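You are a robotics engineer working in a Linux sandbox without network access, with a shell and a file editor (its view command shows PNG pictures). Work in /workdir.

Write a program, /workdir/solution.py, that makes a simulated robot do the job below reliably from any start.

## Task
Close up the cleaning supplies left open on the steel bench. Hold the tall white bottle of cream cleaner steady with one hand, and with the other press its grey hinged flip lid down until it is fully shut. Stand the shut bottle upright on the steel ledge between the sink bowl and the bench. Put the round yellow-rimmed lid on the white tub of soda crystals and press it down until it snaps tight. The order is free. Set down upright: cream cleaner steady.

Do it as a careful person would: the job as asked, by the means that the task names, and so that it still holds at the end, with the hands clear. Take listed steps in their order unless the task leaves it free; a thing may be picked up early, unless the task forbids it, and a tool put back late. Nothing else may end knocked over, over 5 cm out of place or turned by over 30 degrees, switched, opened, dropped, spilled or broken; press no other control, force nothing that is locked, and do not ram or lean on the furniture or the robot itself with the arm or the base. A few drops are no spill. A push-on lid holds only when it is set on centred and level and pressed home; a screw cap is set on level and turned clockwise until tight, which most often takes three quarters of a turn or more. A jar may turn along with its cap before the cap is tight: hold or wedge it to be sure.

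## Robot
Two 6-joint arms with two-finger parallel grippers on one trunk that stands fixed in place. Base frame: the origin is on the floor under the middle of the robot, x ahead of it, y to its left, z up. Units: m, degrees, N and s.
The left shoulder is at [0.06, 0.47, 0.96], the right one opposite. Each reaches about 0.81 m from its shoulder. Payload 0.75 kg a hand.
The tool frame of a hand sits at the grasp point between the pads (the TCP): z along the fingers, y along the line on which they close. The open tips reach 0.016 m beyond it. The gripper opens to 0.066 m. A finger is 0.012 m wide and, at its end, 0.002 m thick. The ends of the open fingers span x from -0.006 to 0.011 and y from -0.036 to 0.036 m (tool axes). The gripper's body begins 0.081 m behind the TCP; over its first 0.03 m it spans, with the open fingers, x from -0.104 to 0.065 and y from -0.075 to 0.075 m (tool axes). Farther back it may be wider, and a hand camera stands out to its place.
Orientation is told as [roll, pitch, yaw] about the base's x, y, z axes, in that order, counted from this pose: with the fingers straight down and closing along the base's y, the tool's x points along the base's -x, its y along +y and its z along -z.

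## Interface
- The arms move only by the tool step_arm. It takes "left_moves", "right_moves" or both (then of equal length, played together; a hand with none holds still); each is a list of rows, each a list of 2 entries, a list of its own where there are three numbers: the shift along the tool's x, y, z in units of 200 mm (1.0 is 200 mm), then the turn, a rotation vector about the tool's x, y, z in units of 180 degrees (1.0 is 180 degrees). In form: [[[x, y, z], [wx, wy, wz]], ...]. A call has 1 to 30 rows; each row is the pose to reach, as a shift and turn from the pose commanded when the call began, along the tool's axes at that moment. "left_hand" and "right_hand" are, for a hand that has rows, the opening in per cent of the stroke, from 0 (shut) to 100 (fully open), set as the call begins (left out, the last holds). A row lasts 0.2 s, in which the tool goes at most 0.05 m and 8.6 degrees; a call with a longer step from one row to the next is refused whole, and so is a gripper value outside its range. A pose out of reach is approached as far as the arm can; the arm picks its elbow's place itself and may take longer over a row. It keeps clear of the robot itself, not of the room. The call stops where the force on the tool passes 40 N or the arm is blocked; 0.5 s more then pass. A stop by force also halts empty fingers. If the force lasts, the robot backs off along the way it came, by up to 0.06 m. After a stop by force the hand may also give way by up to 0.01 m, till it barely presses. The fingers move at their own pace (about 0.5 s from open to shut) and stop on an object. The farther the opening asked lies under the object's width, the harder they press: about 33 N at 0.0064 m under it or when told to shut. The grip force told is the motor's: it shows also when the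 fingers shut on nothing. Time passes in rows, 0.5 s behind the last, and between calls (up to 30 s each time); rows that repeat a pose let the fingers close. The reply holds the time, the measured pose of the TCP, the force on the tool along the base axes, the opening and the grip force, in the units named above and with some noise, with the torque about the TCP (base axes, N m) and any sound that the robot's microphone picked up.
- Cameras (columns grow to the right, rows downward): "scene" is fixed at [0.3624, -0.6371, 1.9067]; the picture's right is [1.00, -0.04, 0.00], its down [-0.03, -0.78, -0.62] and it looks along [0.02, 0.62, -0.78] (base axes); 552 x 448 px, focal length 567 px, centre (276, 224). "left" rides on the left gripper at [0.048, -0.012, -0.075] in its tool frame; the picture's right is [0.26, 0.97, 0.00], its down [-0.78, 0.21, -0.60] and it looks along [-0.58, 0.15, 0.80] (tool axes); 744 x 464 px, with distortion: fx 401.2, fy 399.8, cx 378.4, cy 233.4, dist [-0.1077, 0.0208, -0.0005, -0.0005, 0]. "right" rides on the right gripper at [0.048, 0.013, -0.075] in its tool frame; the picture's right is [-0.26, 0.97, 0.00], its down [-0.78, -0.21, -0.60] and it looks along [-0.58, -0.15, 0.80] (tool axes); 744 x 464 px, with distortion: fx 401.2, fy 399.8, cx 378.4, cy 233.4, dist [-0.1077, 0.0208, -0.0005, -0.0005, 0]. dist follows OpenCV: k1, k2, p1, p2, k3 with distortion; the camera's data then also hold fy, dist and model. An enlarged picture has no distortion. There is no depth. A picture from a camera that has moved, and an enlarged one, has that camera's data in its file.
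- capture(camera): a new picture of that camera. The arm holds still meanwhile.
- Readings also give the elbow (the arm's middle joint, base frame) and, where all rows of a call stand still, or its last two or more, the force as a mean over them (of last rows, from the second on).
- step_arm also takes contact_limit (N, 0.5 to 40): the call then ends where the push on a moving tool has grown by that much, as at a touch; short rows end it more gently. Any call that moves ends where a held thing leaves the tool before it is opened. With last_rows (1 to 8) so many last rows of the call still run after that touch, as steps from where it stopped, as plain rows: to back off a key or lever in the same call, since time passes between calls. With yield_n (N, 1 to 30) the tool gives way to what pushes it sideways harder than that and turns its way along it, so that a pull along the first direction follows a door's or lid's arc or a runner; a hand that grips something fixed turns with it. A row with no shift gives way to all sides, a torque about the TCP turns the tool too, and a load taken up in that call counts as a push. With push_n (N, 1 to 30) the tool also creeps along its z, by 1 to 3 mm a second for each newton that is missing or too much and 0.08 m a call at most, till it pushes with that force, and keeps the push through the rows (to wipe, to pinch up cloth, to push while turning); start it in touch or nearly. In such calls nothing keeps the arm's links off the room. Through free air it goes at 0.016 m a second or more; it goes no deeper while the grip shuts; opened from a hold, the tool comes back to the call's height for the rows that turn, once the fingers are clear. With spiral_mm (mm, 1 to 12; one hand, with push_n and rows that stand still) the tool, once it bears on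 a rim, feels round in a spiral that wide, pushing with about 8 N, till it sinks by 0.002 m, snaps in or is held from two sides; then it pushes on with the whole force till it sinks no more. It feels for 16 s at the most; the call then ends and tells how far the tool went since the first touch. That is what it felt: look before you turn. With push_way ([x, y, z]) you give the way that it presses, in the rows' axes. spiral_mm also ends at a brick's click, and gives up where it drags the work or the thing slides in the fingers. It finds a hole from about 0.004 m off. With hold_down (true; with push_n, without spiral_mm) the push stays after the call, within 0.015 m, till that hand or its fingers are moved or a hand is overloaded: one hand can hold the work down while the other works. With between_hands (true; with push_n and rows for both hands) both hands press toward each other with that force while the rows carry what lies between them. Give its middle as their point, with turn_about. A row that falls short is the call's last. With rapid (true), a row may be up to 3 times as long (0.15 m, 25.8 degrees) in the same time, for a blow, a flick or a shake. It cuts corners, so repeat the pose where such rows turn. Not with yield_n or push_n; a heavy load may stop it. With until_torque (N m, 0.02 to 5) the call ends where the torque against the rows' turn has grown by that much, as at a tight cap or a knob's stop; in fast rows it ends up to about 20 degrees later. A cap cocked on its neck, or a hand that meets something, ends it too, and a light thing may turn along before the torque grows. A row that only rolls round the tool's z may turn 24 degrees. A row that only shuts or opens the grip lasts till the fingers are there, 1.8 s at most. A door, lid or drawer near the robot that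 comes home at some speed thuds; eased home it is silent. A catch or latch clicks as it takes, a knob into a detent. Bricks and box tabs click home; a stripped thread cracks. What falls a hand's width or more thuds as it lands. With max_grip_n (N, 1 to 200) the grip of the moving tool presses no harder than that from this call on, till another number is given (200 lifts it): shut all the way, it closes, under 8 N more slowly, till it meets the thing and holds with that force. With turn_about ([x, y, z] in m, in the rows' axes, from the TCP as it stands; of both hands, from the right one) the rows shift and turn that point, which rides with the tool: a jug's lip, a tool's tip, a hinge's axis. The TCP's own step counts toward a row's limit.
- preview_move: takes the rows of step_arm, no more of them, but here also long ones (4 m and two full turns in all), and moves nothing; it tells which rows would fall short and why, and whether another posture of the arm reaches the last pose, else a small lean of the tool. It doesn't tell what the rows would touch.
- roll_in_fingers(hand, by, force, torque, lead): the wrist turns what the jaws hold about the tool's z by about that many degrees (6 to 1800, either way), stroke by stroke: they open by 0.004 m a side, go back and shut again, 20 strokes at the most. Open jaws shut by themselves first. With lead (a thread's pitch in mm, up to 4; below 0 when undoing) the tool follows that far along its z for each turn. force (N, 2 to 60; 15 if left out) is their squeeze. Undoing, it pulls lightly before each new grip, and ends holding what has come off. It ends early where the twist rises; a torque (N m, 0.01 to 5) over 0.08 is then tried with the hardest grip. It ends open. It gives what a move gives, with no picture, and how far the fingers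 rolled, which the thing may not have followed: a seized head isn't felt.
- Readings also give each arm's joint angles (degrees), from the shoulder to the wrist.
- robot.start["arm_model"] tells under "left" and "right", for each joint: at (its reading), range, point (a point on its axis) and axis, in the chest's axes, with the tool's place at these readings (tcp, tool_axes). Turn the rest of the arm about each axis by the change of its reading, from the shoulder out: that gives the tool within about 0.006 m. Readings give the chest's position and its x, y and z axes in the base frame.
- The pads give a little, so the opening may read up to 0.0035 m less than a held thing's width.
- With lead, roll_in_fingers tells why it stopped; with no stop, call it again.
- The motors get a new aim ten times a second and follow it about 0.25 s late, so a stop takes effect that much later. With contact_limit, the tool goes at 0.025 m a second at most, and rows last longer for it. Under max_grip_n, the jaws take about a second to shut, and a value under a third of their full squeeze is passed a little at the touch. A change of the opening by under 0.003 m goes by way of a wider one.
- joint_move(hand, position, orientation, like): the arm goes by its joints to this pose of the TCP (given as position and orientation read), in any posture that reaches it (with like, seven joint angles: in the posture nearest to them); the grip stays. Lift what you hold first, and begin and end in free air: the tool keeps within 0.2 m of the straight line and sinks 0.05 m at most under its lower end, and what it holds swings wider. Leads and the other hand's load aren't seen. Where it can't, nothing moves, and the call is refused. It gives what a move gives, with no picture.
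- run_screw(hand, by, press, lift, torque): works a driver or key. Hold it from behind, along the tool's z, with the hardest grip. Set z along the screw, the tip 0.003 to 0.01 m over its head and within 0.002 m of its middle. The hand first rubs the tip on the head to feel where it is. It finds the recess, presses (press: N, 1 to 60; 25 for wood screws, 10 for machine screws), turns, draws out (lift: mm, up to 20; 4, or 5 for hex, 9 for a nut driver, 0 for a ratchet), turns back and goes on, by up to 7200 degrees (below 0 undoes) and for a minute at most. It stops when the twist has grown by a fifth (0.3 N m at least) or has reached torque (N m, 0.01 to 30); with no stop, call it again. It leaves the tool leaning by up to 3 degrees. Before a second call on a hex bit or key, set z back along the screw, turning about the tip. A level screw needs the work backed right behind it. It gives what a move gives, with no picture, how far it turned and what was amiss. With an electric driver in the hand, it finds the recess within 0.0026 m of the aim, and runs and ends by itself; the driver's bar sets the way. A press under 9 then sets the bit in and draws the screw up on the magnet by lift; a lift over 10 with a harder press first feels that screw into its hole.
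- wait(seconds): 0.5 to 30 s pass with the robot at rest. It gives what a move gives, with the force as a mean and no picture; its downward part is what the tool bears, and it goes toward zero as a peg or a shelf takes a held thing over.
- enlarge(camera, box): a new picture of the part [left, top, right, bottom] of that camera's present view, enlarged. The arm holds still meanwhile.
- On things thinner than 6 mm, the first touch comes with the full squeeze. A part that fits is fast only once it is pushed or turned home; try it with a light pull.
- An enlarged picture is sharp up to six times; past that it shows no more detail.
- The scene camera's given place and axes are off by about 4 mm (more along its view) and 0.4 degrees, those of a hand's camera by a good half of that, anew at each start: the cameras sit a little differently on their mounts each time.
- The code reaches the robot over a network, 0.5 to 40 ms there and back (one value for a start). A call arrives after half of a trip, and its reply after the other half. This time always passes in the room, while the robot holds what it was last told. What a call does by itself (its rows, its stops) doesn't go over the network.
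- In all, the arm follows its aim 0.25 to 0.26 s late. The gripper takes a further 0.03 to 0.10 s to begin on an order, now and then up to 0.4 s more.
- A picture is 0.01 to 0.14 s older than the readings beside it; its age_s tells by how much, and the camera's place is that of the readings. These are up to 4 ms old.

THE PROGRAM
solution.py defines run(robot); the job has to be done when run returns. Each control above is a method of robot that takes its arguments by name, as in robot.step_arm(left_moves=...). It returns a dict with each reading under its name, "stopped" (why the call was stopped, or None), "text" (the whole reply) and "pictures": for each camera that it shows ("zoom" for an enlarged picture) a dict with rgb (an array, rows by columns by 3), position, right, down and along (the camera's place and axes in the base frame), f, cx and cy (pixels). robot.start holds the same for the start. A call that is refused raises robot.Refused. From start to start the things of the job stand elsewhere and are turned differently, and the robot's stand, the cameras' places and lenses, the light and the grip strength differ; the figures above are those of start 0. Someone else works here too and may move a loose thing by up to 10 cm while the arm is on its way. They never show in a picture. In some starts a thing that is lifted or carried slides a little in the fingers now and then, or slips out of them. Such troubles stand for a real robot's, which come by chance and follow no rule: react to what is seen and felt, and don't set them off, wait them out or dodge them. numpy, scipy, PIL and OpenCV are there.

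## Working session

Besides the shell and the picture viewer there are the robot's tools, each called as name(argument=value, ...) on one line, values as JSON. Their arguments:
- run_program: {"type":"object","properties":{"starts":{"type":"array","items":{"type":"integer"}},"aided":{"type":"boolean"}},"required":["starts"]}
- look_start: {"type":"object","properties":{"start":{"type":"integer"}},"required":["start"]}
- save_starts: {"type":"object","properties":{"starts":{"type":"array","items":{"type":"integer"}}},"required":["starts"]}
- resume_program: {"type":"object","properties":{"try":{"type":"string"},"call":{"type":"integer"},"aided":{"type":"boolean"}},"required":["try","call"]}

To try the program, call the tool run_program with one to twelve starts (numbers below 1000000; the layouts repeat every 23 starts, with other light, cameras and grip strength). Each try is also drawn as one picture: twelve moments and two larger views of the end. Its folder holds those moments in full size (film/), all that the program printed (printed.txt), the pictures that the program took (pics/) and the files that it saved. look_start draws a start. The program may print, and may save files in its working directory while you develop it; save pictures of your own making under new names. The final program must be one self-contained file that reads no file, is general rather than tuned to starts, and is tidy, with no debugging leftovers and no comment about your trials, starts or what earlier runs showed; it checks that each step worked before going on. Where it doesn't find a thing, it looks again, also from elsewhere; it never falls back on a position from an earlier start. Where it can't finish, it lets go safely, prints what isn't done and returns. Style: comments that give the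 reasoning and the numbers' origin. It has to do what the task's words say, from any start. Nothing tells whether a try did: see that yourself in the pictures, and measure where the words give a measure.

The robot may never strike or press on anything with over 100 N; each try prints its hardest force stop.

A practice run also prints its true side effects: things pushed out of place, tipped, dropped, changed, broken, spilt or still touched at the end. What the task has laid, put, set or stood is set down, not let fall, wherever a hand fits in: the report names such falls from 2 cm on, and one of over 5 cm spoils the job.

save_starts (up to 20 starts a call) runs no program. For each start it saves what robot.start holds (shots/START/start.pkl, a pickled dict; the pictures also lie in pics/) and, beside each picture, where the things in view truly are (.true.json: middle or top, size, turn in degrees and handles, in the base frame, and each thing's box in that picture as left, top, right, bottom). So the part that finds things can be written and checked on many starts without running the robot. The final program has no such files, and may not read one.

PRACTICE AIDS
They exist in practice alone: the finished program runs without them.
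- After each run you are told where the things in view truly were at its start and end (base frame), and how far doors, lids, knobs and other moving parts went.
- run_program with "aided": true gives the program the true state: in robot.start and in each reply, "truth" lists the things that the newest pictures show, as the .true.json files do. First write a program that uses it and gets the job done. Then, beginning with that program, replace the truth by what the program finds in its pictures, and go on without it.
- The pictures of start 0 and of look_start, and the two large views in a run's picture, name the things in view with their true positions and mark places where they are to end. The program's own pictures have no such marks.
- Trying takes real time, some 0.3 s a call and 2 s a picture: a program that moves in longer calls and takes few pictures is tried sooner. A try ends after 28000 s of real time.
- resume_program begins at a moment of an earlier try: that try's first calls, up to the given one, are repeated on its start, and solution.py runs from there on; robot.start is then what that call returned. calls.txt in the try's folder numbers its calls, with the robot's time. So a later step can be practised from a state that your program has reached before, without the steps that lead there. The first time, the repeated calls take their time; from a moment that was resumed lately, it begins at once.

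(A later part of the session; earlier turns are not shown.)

```bash
cd /workdir && cat src/d_lid.py src/e_cap.py src/f_tub.py src/g_bench.py
```

```text
# ---------------------------------------------------------------- the tub's lid in pictures

LID_RADIUS = 0.058
LABEL_OVER_SKIRT = 0.0075                           # the pictures give the label's plane
TOP_OVER_LABEL = 0.0025
BAND_RADII = (0.0483, 0.0421)                       # the label's blue band, outside and inside


def band_outlines(view):
    """Runs of pixels where blue meets yellow. Glare pales both, so weaker colours are tried too."""
    red, green, blue = np.moveaxis(view.rgb, 2, 0)
    for strength in (1.0, 0.5, 0.2):
        yellow = ((red > (1 + 0.7 * strength) * blue + 15) & (green > (1 + 0.35 * strength) * blue + 10)
                  & (red > 0.95 * green) & (green > 0.55 * red))
        navy = (blue > (1 + 0.4 * strength) * red + 10) & (blue > (1 + 0.15 * strength) * green)
        border = navy & ndimage.binary_dilation(yellow, iterations=3)
        groups, count = ndimage.label(ndimage.binary_dilation(border, iterations=3))
        sizes = np.bincount(groups[border], minlength=count + 1)
        for group in np.argsort(-sizes)[:3]:
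            if sizes[group] >= 40:
                yield np.argwhere(border & (groups == group))[::sizes[group] // 200 + 1, ::-1].astype(float)


def band_edges(view, centre, normal, reach):
    """Pixels on the outer and the inner edge of the blue band, near where a pose puts them."""
    angles = np.linspace(0, 2 * np.pi, 120, endpoint=False)
    edges = []
    for radius, outward in zip(BAND_RADII, (1, -1)):
        pixels = view.pixels(ring(centre, radius + outward * np.linspace(-reach, reach, 31), angles, normal))
        colour = sample(view.rgb, pixels)
        dark, bright = colour[:4].mean(0), colour[-4:].mean(0)
        good = view.inside(pixels).all(0) & (dark[:, 2] > dark[:, 0] + 15) & (bright[:, 0] > dark[:, 0] + 25)
        rise = np.maximum(bright[:, 0] - dark[:, 0], 1)
        at = np.clip(np.sum(np.clip((bright[:, 0] - colour[..., 0]) / rise, 0, 1), 0) - 0.5, 0, 29.99)
        k, spoke = at.astype(int), np.arange(len(angles))
        edge = pixels[k, spoke] + (at - k)[:, None] * (pixels[k + 1, spoke] - pixels[k, spoke])
        edges.append(edge[good])
    return edges


def fit_rings(view, edges, radii, centre, normal, spread, noise):
    """The pose of concentric circles from edge pixels; `spread` (rad) is the doubt in `normal`."""
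    rays = view.rays(np.concatenate(edges))
    radius = np.concatenate([np.full(len(e), r) for e, r in zip(edges, radii)])
    axes = levelled(normal)

    def pose(x):
        return centre + x[:3] / 1000, unit(normal + (x[3] * axes[:, 0] + x[4] * axes[:, 1]) / 100)

    def misfit(x):
        middle, n = pose(x)
        spokes = view.eye + rays * (((middle - view.eye) @ n) / (rays @ n))[:, None] - middle
        return np.r_[(np.linalg.norm(spokes, axis=1) - radius) / noise, x[3:] / 100 / spread]

    fit = least_squares(misfit, np.zeros(5), loss="soft_l1")
    return (*pose(fit.x), np.abs(fit.fun[:-2]) * noise)


def find_lid(view, height, normal=UP, spread=0.1):
    """Middle and normal of the lid's label, or None. `height` is only a first guess at its z."""
    best = None
    for pixels in band_outlines(view):
        flat = view.on_plane(pixels, height * UP)
        a, b, c = np.linalg.lstsq(np.c_[2 * flat[:, :2], np.ones(len(flat))], np.sum(flat[:, :2] ** 2, 1), rcond=None)[0]
        size = np.sqrt(max(c + a * a + b * b, 1e-6)) / BAND_RADII[0]
        if not 0.4 < size < 2.5:
            continue
        centre = view.eye + (np.array([a, b, height]) - view.eye) / size
        centre, tilted, _ = fit_rings(view, [pixels], [BAND_RADII[0] - 0.0005], centre, normal, spread / 4, 0.001)
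        for reach in (0.003, 0.0025, 0.0022):
            edges = band_edges(view, centre, tilted, reach)
            if min(map(len, edges)) < 25:
                break
            centre, tilted, miss = fit_rings(view, edges, BAND_RADII, centre, tilted, spread, 0.0002)
        else:
            fitting = int(np.sum(miss < 0.0004))
            if fitting > 60 and (best is None or fitting > best[2]):
                best = (centre, tilted, fitting)
            if fitting > 200:                       # of 240 points on the two edges
                break
    return best


def hide_lid(view, centre, normal):
    """Blanks the lid out of the picture: its blue band could pass for a stripe of the tub."""
    angles = np.linspace(0, 2 * np.pi, 40)
    outline = np.concatenate([ring(centre + z * normal, LID_RADIUS, angles, normal)
                              for z in (TOP_OVER_LABEL, -LABEL_OVER_SKIRT)])
    cv2.fillConvexPoly(view.rgb, cv2.convexHull(np.int32(view.pixels(outline))), (np.nan,) * 3)


# ---------------------------------------------------------------- the bottle's cap in pictures

# Measured in close pictures. The "collar" is the grey ring under the flip lid; the bottle's place
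# is told by the collar's middle.
COLLAR_RADIUS = 0.0165
COLLAR_HEIGHT = 0.020
COLLAR_OVER_FOOT = 0.275
HINGE = (0.015, 0.0121)                             # out from the axis, up from the collar's middle
CUP_RADII = (0.0124, 0.0111)                        # the flip lid at its rim and at its top
CUP_SPAN = (0.0025, 0.0128)                         # their heights over the hinge, when shut


def cap_tones(view, blur):
    """Brightness and blueness, both as logarithms. The cap is about 0.17 bluer than white."""
    soft = np.log(cv2.GaussianBlur(view.rgb, (0, 0), blur) + 6)
    return np.dstack([soft.mean(2), soft[..., 2] - soft[..., 0]])


def spot_collars(view, height, farthest):
    """Rough places where a hand camera sees a bluish grey block on a white shoulder, best first."""
    tones = cap_tones(view, 1.5)
    rays = unit(view.rays(np.mgrid[8:view.size[0]:4, 8:view.size[1]:4].reshape(2, -1).T))
    places = (view.eye + rays * np.geomspace(0.07, farthest, 24)[:, None, None]).reshape(-1, 3)
    distance = np.linalg.norm(places - view.eye, axis=1, keepdims=True)
    # The camera's tilt may be told wrong by 0.12 rad.
    possible = np.abs(places[:, 2] - height) < 0.02 + 0.12 * distance[:, 0]
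    places, distance = places[possible], distance[possible]
    across = unit(np.cross(UP, places - view.eye))
    slack = 2.5 * distance / view.focal[0]          # keeps the probes clear of the blurred edges

    def tone(spots):
        return sample(tones, view.pixels([places + x * across + z * UP for x, z in spots]))

    inner, outer, low = 0.0155 - slack, 0.0195 + slack, -0.013 - slack
    collar = tone([(-inner, -0.006), (0, -0.006), (inner, -0.006), (-inner, 0.005), (inner, 0.005)])
    shoulder = tone([(-0.015, low), (0, low - 0.002), (0.015, low), (-0.02, -0.03), (0, -0.03), (0.02, -0.03)])
    beside = tone([(-outer, -0.003), (-outer, 0.005), (outer, -0.003), (outer, 0.005)])
    blue = np.median(collar[..., 1], axis=0)
    score = (np.clip(shoulder[..., 0].min(0) - collar[..., 0].max(0), -1, 0.8)
             + np.clip((collar[..., 1].min(0) - beside[..., 1]) / 0.15, -1, 1).mean(0)
             - np.abs(blue - shoulder[..., 1].mean(0) - 0.17) / 0.3 - np.ptp(collar[..., 1], axis=0) / 0.3)
    # The flip lid's black inside over the grey nozzle looks alike, but for being darker.
    white = np.percentile(tones[::4, ::4, 0], 99.5)
    score -= np.maximum(white - 0.5 - np.median(shoulder[..., 0], axis=0), 0) / 0.4
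    score -= np.maximum(white - 1.8 - collar[..., 0].min(0), 0) / 0.4
    for _ in range(4):
        if score.max(initial=0) < 0.75:             # the cap scores 1 and more, a fingertip 0.6
            return
        best = score.argmax()
        log("  spot", round(score[best], 2), places[best])  #dbg
        yield places[best]
        score[np.linalg.norm(places - places[best], axis=1) < 0.15 * distance[best]] = 0


def collar_outline(eye, middle, lean, flare):
    """Points along five edges, with the way out of each: the collar's two sides, the two sides
    of the white shoulder under it (which widens by `flare` a unit of height), its lower edge."""
    across = unit(np.cross(UP, middle - eye))
    up = unit(UP + lean * across)
    across = unit(np.cross(up, middle - eye))
    front = np.cross(up, across)
    behind = np.arcsin(COLLAR_RADIUS / np.linalg.norm((middle - eye)[:2]))
    foot = middle - COLLAR_HEIGHT / 2 * up
    sides = [s * np.cos(behind) * across + np.sin(behind) * front for s in (-1, 1)]
    steps = np.linspace(0, 1, 12)[:, None]
    over, under, arc = 0.002 + 0.014 * steps, 0.001 + 0.004 * steps, 2.2 * steps - 1.1
    edges = ([foot + over * up + COLLAR_RADIUS * side for side in sides]
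             + [foot - under * up + (COLLAR_RADIUS - 0.0005 + flare * under) * side for side in sides]
             + [foot + COLLAR_RADIUS * (np.sin(arc) * across + np.cos(arc) * front)])
    return np.array(edges), np.array([-across, across, -across, across, -up])[:, None]


def fit_collar(view, middle):
    """The collar's middle and its axis from its edges, starting from a rough place; or None."""
    tones = cap_tones(view, 0.8)

    def outline(x):
        return collar_outline(view.eye, middle + x[:3] / 1000, x[3] / 100, 0.8 + x[4] / 10)

    pose = np.zeros(5)
    for stage, reach in enumerate((0.007, 0.007, 0.007, 0.004, 0.002)):
        points, outward = outline(pose)
        offsets = np.linspace(-reach, reach, 81)
        pixels = view.pixels(points + offsets[:, None, None, None] * outward)
        pitch = np.linalg.norm(pixels[1] - pixels[0], axis=-1).mean()
        tone = ndimage.gaussian_filter1d(sample(tones, pixels), 1.5 / pitch, axis=0, order=1) * 4 / pitch
        slope = ndimage.gaussian_filter1d(sample(view.rgb, pixels), 1 / pitch, axis=0, order=1) / pitch
        # Outward, it gets less blue at the sides, darker at the shoulder, brighter at the lower edge.
        likely = np.concatenate([-tone[:, :2, :, 1] / 0.1, -tone[:, 2:4, :, 0] / 0.4, tone[:, 4:, :, 0] / 0.5], 1)
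        strength = np.sqrt(np.linalg.norm(slope, axis=-1)) * np.clip(likely, 0.05, 1)
        for side in (0, 1) if stage else ():
            # The tap may stand right behind a side: a true side has the white shoulder under it.
            under = points[side, 0] - 0.0035 * UP + (offsets[:, None] - 0.001) * outward[side]
            light = np.minimum.accumulate(sample(tones, view.pixels(under))[:, 0])
            strength[:, side] *= np.clip(1 + (light - light[0]) / 0.5, 0.1, 1)[:, None]
        strength *= 0.5 + 0.5 * ndimage.maximum_filter1d(strength.mean(2), 7, axis=0)[..., None] / strength.max()
        found = np.take_along_axis(pixels, strength.argmax(0)[None, ..., None], 0)[0]
        good = (strength.max(0) > 0.3) & view.inside(found, 3)
        out = unit(pixels[-1] - pixels[0])
        weight = good * np.array([1, 1, 0.6, 0.6, 1])[:, None] * (stage > 0 or np.array([1, 1, 0, 0, 1])[:, None])

        def miss(x):
            return np.sum((view.pixels(outline(x)[0]) - found) * out, -1)

        pose = least_squares(lambda x: np.r_[(miss(x) * weight).ravel(), 0.02 * x[:3], 0.1 * x[3], 0.3 * x[4]],
                             pose, loss="cauchy").x
    fitting = np.sum(good & (np.abs(miss(pose)) < 1.5), 1)
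    if (fitting[:2] + fitting[2:4]).min() < 7 or fitting[:2].max() < 6 or fitting[4] < 6:
        return None
    middle = middle + pose[:3] / 1000
    return middle, unit(UP + pose[3] / 100 * unit(np.cross(UP, middle - view.eye)))


def find_collar(view, height, farthest):
    fits = (fit_collar(view, place) for place in spot_collars(view, height, farthest))
    return next((found for found in fits if found is not None), None)


def flip_lid_points(middle, up, hinge, angle):
    """The flip lid's rim, its top edge and its thumb tab, with the hinge at that bearing."""
    back = levelled(up) @ heading(hinge)
    side = np.cross(up, back)
    ahead = -np.cos(angle) * back + np.sin(angle) * up
    normal = np.sin(angle) * back + np.cos(angle) * up
    centre = middle + HINGE[0] * back + HINGE[1] * up + HINGE[0] * ahead
    around = np.linspace(0, 2 * np.pi, 20, endpoint=False)[:, None]
    spokes = np.cos(around) * ahead + np.sin(around) * side
    rim, top = (centre + r * spokes + n * normal for r, n in zip(CUP_RADII, CUP_SPAN))
    tab = np.array([centre + a * ahead + s * side + n * normal
                    for a in (0.011, 0.016) for s in (-0.004, 0.004) for n in (0.0085, 0.011)])
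    return rim, top, tab


def flip_lid_scores(view, middle, up, hinges, angles):
    """How well each hinge bearing and opening angle explains the cap-coloured pixels (about 0..1)."""
    tones = cap_tones(view, 1.0)
    across = unit(np.cross(up, middle - view.eye))
    # A patch of 70 by 50 mm over the collar, drawn at three pixels a millimetre.
    grid = np.mgrid[0:150, 0:210] / 3000
    patch = sample(tones, view.pixels(middle + (grid[1, ..., None] - 0.035) * across + grid[0, ..., None] * up))
    ahead = np.cross(across, up)

    def covered(points):
        rays = points - view.eye
        flat = view.eye + rays * (((middle - view.eye) @ ahead) / (rays @ ahead))[:, None] - middle
        corners = np.stack([flat @ across + 0.035, flat @ up], 1) * 3000 * 16
        return cv2.fillConvexPoly(np.zeros((150, 210), np.uint8), cv2.convexHull(corners.astype(np.int32)), 1, shift=4) > 0

    around = np.linspace(0, 2 * np.pi, 24)
    fixed = covered(np.concatenate([ring(middle + z * up, COLLAR_RADIUS, around, up) for z in (-0.01, 0.01)]))
    light, blue = np.median(patch[:12, 70:140], axis=(0, 1))
    for radius, top in ((0.0105, 0.013), (0.0043, 0.021)):                # the step and the nozzle
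        fixed |= covered(np.concatenate([ring(middle + z * up, radius, around, up) for z in (0, top)]))
    dark = np.clip((light - 0.55 - patch[..., 0]) / 0.3, -1, 1) * ~fixed
    capped = np.clip((patch[..., 1] - blue + 0.085) / 0.05, -1, 1) * ~fixed
    scores = np.zeros((len(hinges), len(angles)))
    for i, hinge in enumerate(hinges):
        for j, angle in enumerate(angles):
            rim, top, tab = flip_lid_points(middle, up, hinge, angle)
            cup = covered(np.concatenate([rim, top]))
            scores[i, j] = capped[cup | covered(tab)].sum()
            if (top - rim).mean(0) @ (view.eye - rim.mean(0)) < 0:         # the dark inside shows
                inside = covered(rim.mean(0) + 0.85 * (rim - rim.mean(0)))
                scores[i, j] += (np.maximum(capped, dark) - capped + 0.5 * dark)[inside].sum()
    return scores / 4000


# ---------------------------------------------------------------- the tub in pictures

# Measured in enlarged pictures: the rim shows as a thin bright line, with a blue stripe under it.
TUB_HEIGHT = 0.107
RIM_RADIUS = 0.0541
STRIPE = (0.0531, 0.0132)                           # its radius, and how far it lies under the rim
FOOT_STRIPE = (0.0458, 0.1035)                      # the same for the blue stripe at the foot
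TUB_REGION = np.array([0.45, -0.12, 0.995])         # the rim is looked for within 0.25 m of this


def spot_tubs(view, middle, reach, step, covered=False):
    """Likely middles of the tub's rim within `reach` of `middle`, as (score, place), best first.
    When the lid may cover the rim, the stripes count for more."""
    pixel = np.linalg.norm(middle - view.eye) / view.focal[0]
    soft = np.log(cv2.GaussianBlur(view.rgb, (0, 0), max(0.5, 0.4 * step / pixel)) + 8)
    count, margin = int(reach / step), int(0.07 / step)
    grid = np.moveaxis(np.mgrid[-count - margin:count + margin + 1, -count - margin:count + margin + 1], 0, 2)
    flat = middle[:2] + step * grid
    width = max(0.002, 1.3 * pixel)

    def evidence(image, circle, angles, contrast):
        """For every middle: on what share of a circle `contrast(inside, on, outside)` reaches 1."""
        pixels = view.pixels(np.dstack([flat, np.full(flat.shape[:2], middle[2] - circle[1])]))
        above = np.where(view.inside(pixels), sample(image, pixels), np.nan)
        total = 0
        for angle in angles:
            spots = np.rint(np.outer(circle[0] + width * np.array([-1, 0, 1]), heading(angle)[:2]) / step)
            values = [above[i:i + 2 * count + 1, j:j + 2 * count + 1] for i, j in spots.astype(int) + margin]
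            total += np.nan_to_num(np.clip(contrast(*values), 0, 1))
        return total / len(angles)

    blue, facing = soft[..., 2] - soft[..., 0], bearing(view.eye - middle) + np.linspace(-1.1, 1.1, 22)
    stripe = evidence(blue, STRIPE, facing, lambda inner, on, outer: (on - np.maximum(inner, outer)) / 0.08)
    rim = evidence(soft.mean(2), (RIM_RADIUS, 0), np.linspace(0, 2 * np.pi, 48, endpoint=False),
                   lambda inner, on, outer: (on - np.minimum(inner, outer)) / 0.15)
    if covered:
        foot = evidence(blue, FOOT_STRIPE, facing, lambda inner, on, outer: (on - outer) / 0.25)
        score = 0.4 * rim + 0.3 * stripe + 0.3 * foot
    else:
        score = 0.6 * rim + 0.4 * ndimage.maximum_filter(stripe, 3)
    score = ndimage.gaussian_filter(score, 0.6)
    peaks = np.argwhere(score == ndimage.maximum_filter(score, int(0.04 / step)))
    peaks = sorted(peaks, key=lambda at: -score[tuple(at)])[:3]
    return [(score[tuple(at)], middle + step * np.r_[at - count, 0]) for at in peaks]


def fit_tub(view, middle, spread):
    """Middle and normal of the open tub's rim from a rough place, or None."""
    pixel = np.linalg.norm(middle - view.eye) / view.focal[0]
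    light = np.log(cv2.GaussianBlur(view.rgb.mean(2), (0, 0), 0.6) + 8)
    angles, normal = np.linspace(0, 2 * np.pi, 150, endpoint=False), UP
    for reach in (0.006, 0.003, 0.0015):
        pixels = view.pixels(ring(middle, RIM_RADIUS + np.arange(-reach - 0.002, reach + 0.002, 0.0001), angles, normal))
        profile = sample(light, pixels)
        # A line, not a step: brighter than what lies on either side.
        lift = profile[20:-20] - np.maximum(profile[8:-32], profile[32:-8])
        step = profile[20:-20] - np.minimum(profile[8:-32], profile[32:-8])
        strength = np.sqrt(np.maximum(lift, 0) * np.maximum(step, 0))
        found = pixels[20 + strength.argmax(0), np.arange(len(angles))]
        good = (strength.max(0) > 0.03) & view.inside(found)
        if good.sum() < 50:
            return None
        middle, normal, miss = fit_rings(view, [found[good]], [RIM_RADIUS], middle, normal, spread, 0.0003)
    return (middle, normal) if np.sum(miss < max(0.0005, pixel)) > 75 else None


# ---------------------------------------------------------------- the bench and the ledge in pictures

# The fitted furniture, measured once. Where the robot stands in front of it is found anew.
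BENCH_TOP = 0.888
LEDGE_TOP = 0.880
LEDGE_FROM_FRONT = 0.355                            # its middle, from the front edge of the bench
LEDGE_TO_BOWL = 0.075                               # from its middle to the bowl, on the left
LEDGE_TO_JOINT = 0.110                              # and to the joint with the bench, on the right
STRIP = 0.002                                       # the pitch at which lines are searched for


def strips(view, origin, along, length, width):
    """Log brightness on a level patch: rows run along `along`, and follow each other leftward."""
    across, ahead = np.mgrid[0:width:STRIP, 0:length:2 * STRIP]
    pixels = view.pixels(origin + ahead[..., None] * along + across[..., None] * np.cross(UP, along))
    light = sample(np.log(cv2.GaussianBlur(view.rgb.mean(2), (0, 0), 0.6) + 8), pixels)
    return np.where(view.inside(pixels), ndimage.uniform_filter1d(light, 3, axis=1), np.nan)


def rises(light, rows):
    """How much brighter it is so many rows on than so many rows back."""
    rise = np.roll(light, -rows, 0) - np.roll(light, rows, 0)
    rise[:rows] = rise[-rows:] = np.nan
    return rise


def find_edge(view, y, slant):
    """The x of the bench's front edge at this y, or None. The edge runs within `slant` (rad) of
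    the base's y."""
    scores, nearest = [], 0.18
    for angle in np.arange(-slant, slant + 1e-6, 0.006):
        along = np.cross(heading(angle), UP)
        light = strips(view, np.array([nearest, y, BENCH_TOP]) - 0.25 * along, along, 0.5, 0.34)
        # The steel is brighter than the cupboard under it, and has no lines of its own for 0.11 m.
        rise = np.minimum(np.fmax(rises(light, 2), 2 * (light - np.roll(light, 2, 0))), rises(light, 6) + 0.05)
        share = np.nan_to_num(np.clip(rise / 0.25, 0, 1)).mean(1)
        lines = np.nan_to_num(np.clip(np.abs(rises(light, 1)) / 0.25, 0, 1)).mean(1)
        scores.append([share[k] - lines[k + 5:k + 55].max() for k in range(len(lines) - 40)])
    score = np.max(scores, axis=0)
    # Marks on the steel score under 0.12. The robot's own table may score more, but it ends
    # nearer, so the farthest edge is the one.
    edges = np.flatnonzero((score > 0.22) & (score == ndimage.maximum_filter1d(score, 19)))
    log("edges", nearest + STRIP * edges, score[edges])  #dbg
    return nearest + STRIP * edges[-1] if len(edges) else None


def find_ledge(view, front, slant):
    """The middle of the ledge, from the bowl's edge and the joint on either side of it; or None."""
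    best = (0.1, None)
    for angle in np.arange(-slant, slant + 1e-6, 0.006):
        along = heading(angle)
        origin = np.array([front + 0.03, -0.05, LEDGE_TOP + 0.003])
        light = strips(view, origin, along, 0.5, 0.6)
        bowl = np.nan_to_num(np.clip(-rises(light, 2)[:, 25:] / 0.15, 0, 1))
        groove = np.minimum(np.roll(light, 2, 0), np.roll(light, -2, 0)) - light
        joint = np.nan_to_num(np.clip(groove / 0.06, 0, 1))
        bowl, joint = (ndimage.maximum_filter1d(x.mean(1) - ndimage.median_filter(x.mean(1), 21), 5) for x in (bowl, joint))
        rows = np.arange(round(LEDGE_TO_JOINT / STRIP), len(bowl) - round(LEDGE_TO_BOWL / STRIP))
        score = np.sqrt(np.maximum(bowl[rows + round(LEDGE_TO_BOWL / STRIP)], 0)
                        * np.maximum(joint[rows - round(LEDGE_TO_JOINT / STRIP)], 0))
        row = rows[score.argmax()]
        if score.max() > max(best[0], 1.4 * score[np.abs(rows - row) > 10].max()):
            # The ledge runs along the base's x: take its y where it was seen best, near the front.
            y = (origin + 0.2 * along + row * STRIP * np.cross(UP, along))[1]
            best = (score.max(), np.array([front + LEDGE_FROM_FRONT, y, LEDGE_TOP]))
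    return best[1]
```

```bash
cd /workdir && cat src/h_bottle.py src/z_main.py src/x_dbg.py
```

```text
# ---------------------------------------------------------------- the bottle

COLLAR_GRIP = np.array([0.002, 0.0, 0.006])         # where the collar's middle is held, in tool axes
HOLDING_DIP = np.radians(20)                        # any steeper, the fingers meet the flip lid
PRESSING_DIPS = np.radians([28, 24, 20, 16])        # flatter reaches farther; at 12 the finger lies flat
HANDS_APART = np.radians(52)                        # least azimuth of each hand when both are at the cap
BOTTLE_LOAD = np.radians([0, -0.85, -0.55, 0, -0.5, 0])     # measured extra lag of the joints
CARRY_HEIGHT = 0.016                                # a bottle that slips from here stays standing
CARRY_SPEED = 0.05


def see_collar(arm, expected):
    """The picture, the collar's middle and its axis. The collar has to be about where expected."""
    view = arm.look()
    found = fit_collar(view, expected) if np.linalg.norm(expected - arm.p) < 0.1 else None
    found = found or find_collar(view, expected[2], 0.45)
    if found is None:
        raise Trouble(f"the {arm.side} camera does not see the bottle's cap")
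    log("  collar", arm.side, found[0], "in tool", np.round(1000 * arm.axes.T @ (found[0] - arm.p), 1))  #dbg
    return view, *found


def look_out(arm, azimuth, radius):
    """Points the hand outward from its shoulder, from over the height of the bottle."""
    azimuth = np.radians(azimuth)
    arm.move(SHOULDER[arm.side] + radius * heading(azimuth) + 0.27 * UP, tool_axes(azimuth, np.radians(32)),
             speed=0.25, opening=STROKE)


def search_bottle(left):
    """Roughly where the cap is."""
    for azimuth, radius in ((-52, 0.28), (-64, 0.3), (-38, 0.3), (-22, 0.3), (-76, 0.32), (-52, 0.38)):
        look_out(left, azimuth, radius)
        found = find_collar(left.look(), BENCH_TOP + COLLAR_OVER_FOOT, 0.7)
        log("search", azimuth, found and found[0])  #dbg
        if found is not None:
            return found[0]
    raise Trouble("no standing bottle is to be seen")


def azimuth_to(arm, collar):
    """Straight out from the shoulder, but leaving room for the other hand at the cap."""
    azimuth = bearing(collar - SHOULDER[arm.side])
    return max(azimuth, HANDS_APART) if arm.side == "right" else min(azimuth, -HANDS_APART)


def face_collar(arm, collar, azimuth):
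    """Brings the open hand to 0.16 m from the cap and returns the collar as seen from there."""
    for _ in range(3):
        place = np.r_[(collar - 0.16 * heading(azimuth))[:2], BENCH_TOP + COLLAR_OVER_FOOT + 0.04]
        arm.move(place, tool_axes(azimuth, PRESSING_DIPS[0]), speed=0.2, opening=STROKE)
        before, collar = collar, see_collar(arm, collar)[1]
        if np.linalg.norm((collar - before)[:2]) < 0.04:
            return collar
    raise Trouble("the bottle does not stay in one place")


def close_in(arm, collar, axes):
    """Looks at the cap from 55 mm before the grip. Its width tells the distance, and a thing
    behind it can make it look wider: so it looks from a step aside, too, till two views agree."""
    place, sightings = collar - axes @ (COLLAR_GRIP + [0, 0, 0.055]), []
    for aside in (0.0, 0.012, -0.012, 0.02):
        arm.move(place + aside * axes[:, 1], axes, speed=0.08)
        view, seen, up = see_collar(arm, collar)
        if np.linalg.norm(seen - collar) > 0.025:
            raise Trouble("the bottle has been moved")
        for other in sightings:
            if np.linalg.norm(seen - other) < 0.003:
                return view, (seen + other) / 2, up
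        sightings.append(seen)
    return view, np.median(sightings, axis=0), up


def holds_collar(arm):
    return 0.027 < arm.width < 0.036


def grip_collar(arm, collar, axes):
    arm.move(collar - axes @ (COLLAR_GRIP + [0, 0, 0.015]), axes, speed=0.08)
    view, seen, _ = see_collar(arm, collar)
    if np.linalg.norm(seen - collar) > 0.015:
        raise Trouble("the bottle has been moved")
    ray = unit(seen - view.eye)
    arm.move(seen + ray * (ray @ (collar - seen)) - axes @ COLLAR_GRIP, axes, speed=0.04, within=0.002)
    arm.grip(0.0, rows=4)
    say(arm, "grip")  #dbg
    if not holds_collar(arm):
        raise Trouble("the fingers missed the bottle's collar")


def back_off(arm, distance=0.1):
    """Opens the hand and draws it back along its fingers."""
    arm.relax()
    arm.grip(STROKE, rows=3)
    arm.move(arm.p - distance * arm.axes[:, 2], speed=0.1)


def take_bottle(left, collar):
    """Grips the collar with the arm pointing straight at it, as it carries best."""
    azimuth = bearing(collar - SHOULDER[left.side])
    holding = tool_axes(azimuth, HOLDING_DIP)
    grip_collar(left, close_in(left, face_collar(left, collar, azimuth), holding)[1], holding)


def set_bottle_down(arm, height):
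    """Lowers the held bottle till it stands, from about this height of the hand on, and lets go."""
    for depth in (0.012, 0.024, 0.036):
        if not holds_collar(arm):
            break
        goal = np.r_[arm.p[:2], height - depth]
        arm.follow([(goal, arm.axes)], speed=0.025)
        say(arm, "down", height - depth)  #dbg
        if arm.p[2] > goal[2] + 0.006:
            break
    back_off(arm, 0.075)


def carry_bottle(arm, way, ledge):
    """Carries the held bottle low through these places, stands it at the last and lets go."""
    start, held = arm.pose

    def pose(place):
        axes = turn([0, 0, bearing(place - SHOULDER[arm.side]) - bearing(held[:, 2])]) @ held
        return np.r_[(place - axes @ COLLAR_GRIP)[:2], start[2] + CARRY_HEIGHT], axes

    def surface(y):
        return LEDGE_TOP if y > ledge[1] - LEDGE_TO_JOINT + 0.03 else BENCH_TOP

    arm.load = BOTTLE_LOAD
    try:
        for leg in [(start + CARRY_HEIGHT * UP, held), *map(pose, way)]:
            for _ in range(4):
                # After a stop the arm has sagged: lift again before going on.
                lift = [(np.r_[arm.p[:2], leg[0][2]], arm.axes)] if arm.stopped else []
                arrived = arm.follow(lift + [leg], CARRY_SPEED, learn=0.5)
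                say(arm, "carry", round(1000 * (arm.p[2] - start[2])))  #dbg
                if not holds_collar(arm):
                    raise Trouble("the bottle slipped out of the fingers")
                if arrived and abs(arm.p[2] - leg[0][2]) < 0.005:
                    break
            if not arrived:
                raise Trouble(f"the bottle met something: {arm.stopped}")
    finally:
        set_bottle_down(arm, start[2] + surface(arm.p[1]) - surface(start[1]))


def pressing_axes(right, collar, spare=0.0):
    """The steepest hand that reaches over the cap and `spare` farther, or None."""
    azimuth = azimuth_to(right, collar)
    beyond = np.r_[(collar + (0.02 + spare) * heading(azimuth))[:2], BENCH_TOP + COLLAR_OVER_FOOT + 0.08]
    hands = (tool_axes(azimuth, dip) for dip in PRESSING_DIPS)
    return next((axes for axes in hands if right.reaches(beyond, axes)), None)


def bring_in_reach(left, right, collar, front, ledge):
    """Moves a bottle that the right hand can't reach to the nearest free place where it can."""
    scene = View(left.robot.capture(camera="scene")["pictures"]["scene"])
    tub = spot_tubs(scene, TUB_REGION, 0.25, 0.0015)[0][1]
    shifts = np.mgrid[-0.25:0.05:0.01, -0.25:0.01:0.01, 0:1].reshape(3, -1).T
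    for shift in sorted(shifts, key=np.linalg.norm):
        # The bottle's foot reaches 0.042 m from its axis; 0.03 m more allow for what is seen wrong.
        place = collar + shift
        path = collar + np.linspace(0.3, 1, 8)[:, None] * shift
        if (place[0] > front + 0.072 and place[1] < ledge[1] - LEDGE_TO_JOINT - 0.05
                and np.linalg.norm((path - tub)[:, :2], axis=1).min() > RIM_RADIUS + 0.072
                and pressing_axes(right, place, spare=0.02) is not None):
            log("bring to", place, "tub", tub)  #dbg
            take_bottle(left, collar)
            carry_bottle(left, [place], ledge)
            return place
    raise Trouble("there is no free place where both hands reach the bottle")


def press_flip_lid(right, shut, axes, hinge):
    """Presses the flip lid down to where the hand is at `shut`. True if it got there."""
    # Pressed from straight above, a lid this far open may fall back: sweep it over from the hinge's side.
    back = heading(hinge)
    right.move(shut + 0.03 * back + 0.03 * UP, axes, speed=0.08, within=0.002)
    right.follow([(shut - 0.004 * back, axes)], speed=0.03)
    say(right, "swept")  #dbg
    for depth in (0.008, 0.014, 0.02):              # the arm gives about 1 mm for each newton
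        right.follow([(shut - 0.004 * back - depth * UP, axes)], speed=0.02)
        say(right, "pressed", round(1000 * (right.p[2] - shut[2]), 1))  #dbg
        if "click" in right.heard or right.stopped:
            break
    home = abs(right.p[2] - shut[2]) < 0.005
    right.move(shut + 0.02 * UP, axes, speed=0.06)
    return home


def shut_flip_lid(left, right, front, ledge):
    """Holds the bottle by its collar with the left hand and presses the flip lid shut with the
    right. Ends with the left hand still holding it."""
    collar = search_bottle(left)
    collar = face_collar(left, collar, azimuth_to(left, collar))
    if pressing_axes(right, collar) is None:
        collar = bring_in_reach(left, right, collar, front, ledge)
        collar = face_collar(left, collar, azimuth_to(left, collar))
    holding, pressing = tool_axes(azimuth_to(left, collar), HOLDING_DIP), pressing_axes(right, collar, spare=-0.01)
    if pressing is None:
        raise Trouble("the bottle stands out of the right hand's reach")

    # Each hand's readings are off in their own way, so each measures the cap for itself. The right
    # one does so first: its open fingers would be in the way of the left ones.
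    azimuth = azimuth_to(right, collar)
    view, cap, up = close_in(right, face_collar(right, collar, azimuth), pressing)
    if np.linalg.norm((cap - collar)[:2]) > 0.045:
        raise Trouble("the bottle has been moved")
    hinges, angles = np.radians(np.arange(0, 360, 7.5)), np.radians([0, 10, 20, 30, 40, 50, 60, 75, 90])
    scores = flip_lid_scores(view, cap, up, hinges, angles)
    shut = cap + (HINGE[1] + CUP_SPAN[1]) * UP - pressing @ TIP_CORNER
    waiting = shut - 0.07 * heading(azimuth) + 0.035 * UP
    right.move(waiting, pressing, opening=0.0)

    view, collar, up = close_in(left, collar, holding)
    scores += flip_lid_scores(view, collar, up, hinges, angles)
    hinge, angle = np.unravel_index(scores.argmax(), scores.shape)
    log("hinge", np.degrees(wrap(hinges[hinge])).round(), "open", np.degrees(angles[angle]).round(), scores.max().round(2), "dip", np.degrees(np.arcsin(-pressing[2, 2])).round())  #dbg
    grip_collar(left, collar, holding)
    right.heard = ""
    home = press_flip_lid(right, shut, pressing, hinges[hinge])
    right.move(waiting - 0.06 * heading(azimuth), pressing)
    # A catch that had taken before gives no click.
    if "click" not in right.heard and not (angles[angle] == 0 and home):
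        raise Trouble("the flip lid did not click shut")


def stand_on_ledge(left, ledge):
    """Takes the bottle, held or not, to the ledge and checks that it stands there."""
    # The side toward the bench has the more room; 0.68 m is as far as the arm carries well.
    goal = ledge - [0, 0.005, 0]
    goal[0] = min(goal[0], SHOULDER["left"][0] + np.sqrt(0.68 ** 2 - (goal - SHOULDER["left"])[1] ** 2))
    if not holds_collar(left):
        take_bottle(left, search_bottle(left))
    # First across to the ledge, then along it: the dish rack stands in the corner between.
    carry_bottle(left, [np.r_[min(left.p[0], goal[0]), goal[1:]], goal], ledge)
    _, collar, up = see_collar(left, left.p + left.axes @ (COLLAR_GRIP + [0, 0, 0.075]))
    log("stands", np.round(1000 * (collar - goal)), up); tell(left.robot, "bottle", "flip lid", cam="left")  #dbg
    if abs(collar[1] - goal[1]) > 0.025 or abs(collar[0] - goal[0]) > 0.05 or up[2] < np.cos(0.2):
        raise Trouble("the bottle does not stand upright on the ledge")


def look_for_ledge(robot, left, front):
    """The ledge in the scene camera, or else in the left hand's; that hand has to be empty."""
    look_out(left, -52, 0.28)                       # clear of the lines that are looked for
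    ledge = find_ledge(View(robot.capture(camera="scene")["pictures"]["scene"]), front, 0.012)
    if ledge is None:
        left.move(*left.home, speed=0.25)
        left.move([front + 0.08, 0.29, 1.06], tool_axes(np.radians(-25), np.radians(65)), opening=0.0)
        ledge = find_ledge(left.look(), front, 0.1)
        left.move(*left.home, opening=STROKE)
    log("ledge", ledge)  #dbg
    if ledge is None:
        raise Trouble("the ledge is not to be seen")
    return ledge


# ---------------------------------------------------------------- the job

def persist(robot, what, tries, step, recover=None):
    """Tries a step; after a failure it makes the hands safe and begins anew. True if it worked."""
    for _ in range(tries):
        try:
            step()
            return True
        except (Trouble, robot.Refused) as trouble:
            print(f"{what}: {trouble}")
            log(f"TROUBLE {what}: {trouble}")  #dbg
        if recover is not None:
            persist(robot, what, 1, recover)
    return False


class Bench:
    """The x of the bench's front edge and the middle of the ledge, once they have been seen."""

    def __init__(self):
        self.front = self.ledge = None
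        self.corrected = False

    def correct_front(self, edge):
        # A hand tilted by 8 degrees sees the edge 45 mm off. Later sightings have the lid in the
        # way; they count only where they keep it farther from falling off.
        if edge is not None and not self.corrected and abs(edge - self.front) < 0.045:
            self.front, self.corrected = edge, True
        elif edge is not None and 0 < edge - self.front < 0.012:
            self.front = edge


class Job:
    def __init__(self, robot):
        self.robot = robot
        self.left, self.right = Arm(robot, "left"), Arm(robot, "right")
        self.watch = Watch(robot, self.left)
        self.bench = Bench()

    def look_around(self):
        self.bench.front = look_for_front(self.robot, self.right)
        self.bench.ledge = look_for_ledge(self.robot, self.left, self.bench.front)

    def withdraw_right(self):
        right = self.right
        right.move(np.r_[right.p[:2], max(right.p[2] + 0.02, 1.1)])
        right.move(right.p + 0.05 * unit((SHOULDER["right"] - right.p) * [1, 1, 0]))
        right.move(*right.home, speed=0.25)

    def leave_bottle(self):
        self.withdraw_right()
        back_off(self.left, 0.075)

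    def close_tub(self):
        right, watch = self.right, self.watch
        right.move(*right.home, speed=0.25)
        if not watch.lid_lies_on_tub():
            watch.find_tub()
            lid = slide_to_edge(right, self.bench, watch.tub)
            lay_lid_on_tub(right, watch, pinch_lid(right, lid))
        seat_and_press_lid(right, watch)


def run(robot):
    job = Job(robot)
    left, right = job.left, job.right
    persist(robot, "looking around", 2, job.look_around)
    done = {"the flip lid is not shut": persist(robot, "flip lid", 4, lambda: shut_flip_lid(left, right, job.bench.front, job.bench.ledge), job.leave_bottle)}
    done["the bottle does not stand on the ledge"] = job.bench.ledge is not None and persist(
        robot, "ledge", 4, lambda: stand_on_ledge(left, job.bench.ledge), lambda: back_off(left, 0.03))
    persist(robot, "left arm", 2, lambda: left.move(*left.home, speed=0.25, opening=STROKE))
    done["the tub is not closed"] = job.bench.front is not None and persist(robot, "tub", 4, job.close_tub, job.withdraw_right)
    persist(robot, "right arm", 2, lambda: right.move(*right.home, speed=0.25, opening=STROKE))
    missing = [text for text, ok in done.items() if not ok]
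    print("Not done: " + "; ".join(missing) if missing else "All done.")
np.set_printoptions(precision=4,suppress=True,linewidth=200)
import pickle
D=np.radians
def log(*x):
    with open('log.txt','a') as f: print(*x,file=f)
def truth(reply): return {t['name']:t for t in reply.get('truth',[])}
def say(a,tag='',*more):
    log(tag,a.side,a.p,'c-p',np.round((a.command[0]-a.p)*1000),'F',a.force.round(),'w',a.width,'q',np.round(np.degrees(a.q)),a.stopped or '',a.heard,*more)
def tell(robot,*names,cam='scene'):
    if 'truth' not in robot.start: return
    T=truth(robot.capture(camera=cam))
    for k,t in T.items():
        if any(k.endswith(n) for n in names) and not (k.endswith('flip lid') and 'flip lid' not in names): log('      TRUE',k,{k:v for k,v in t.items() if k in('centre','tilt','now')})
```

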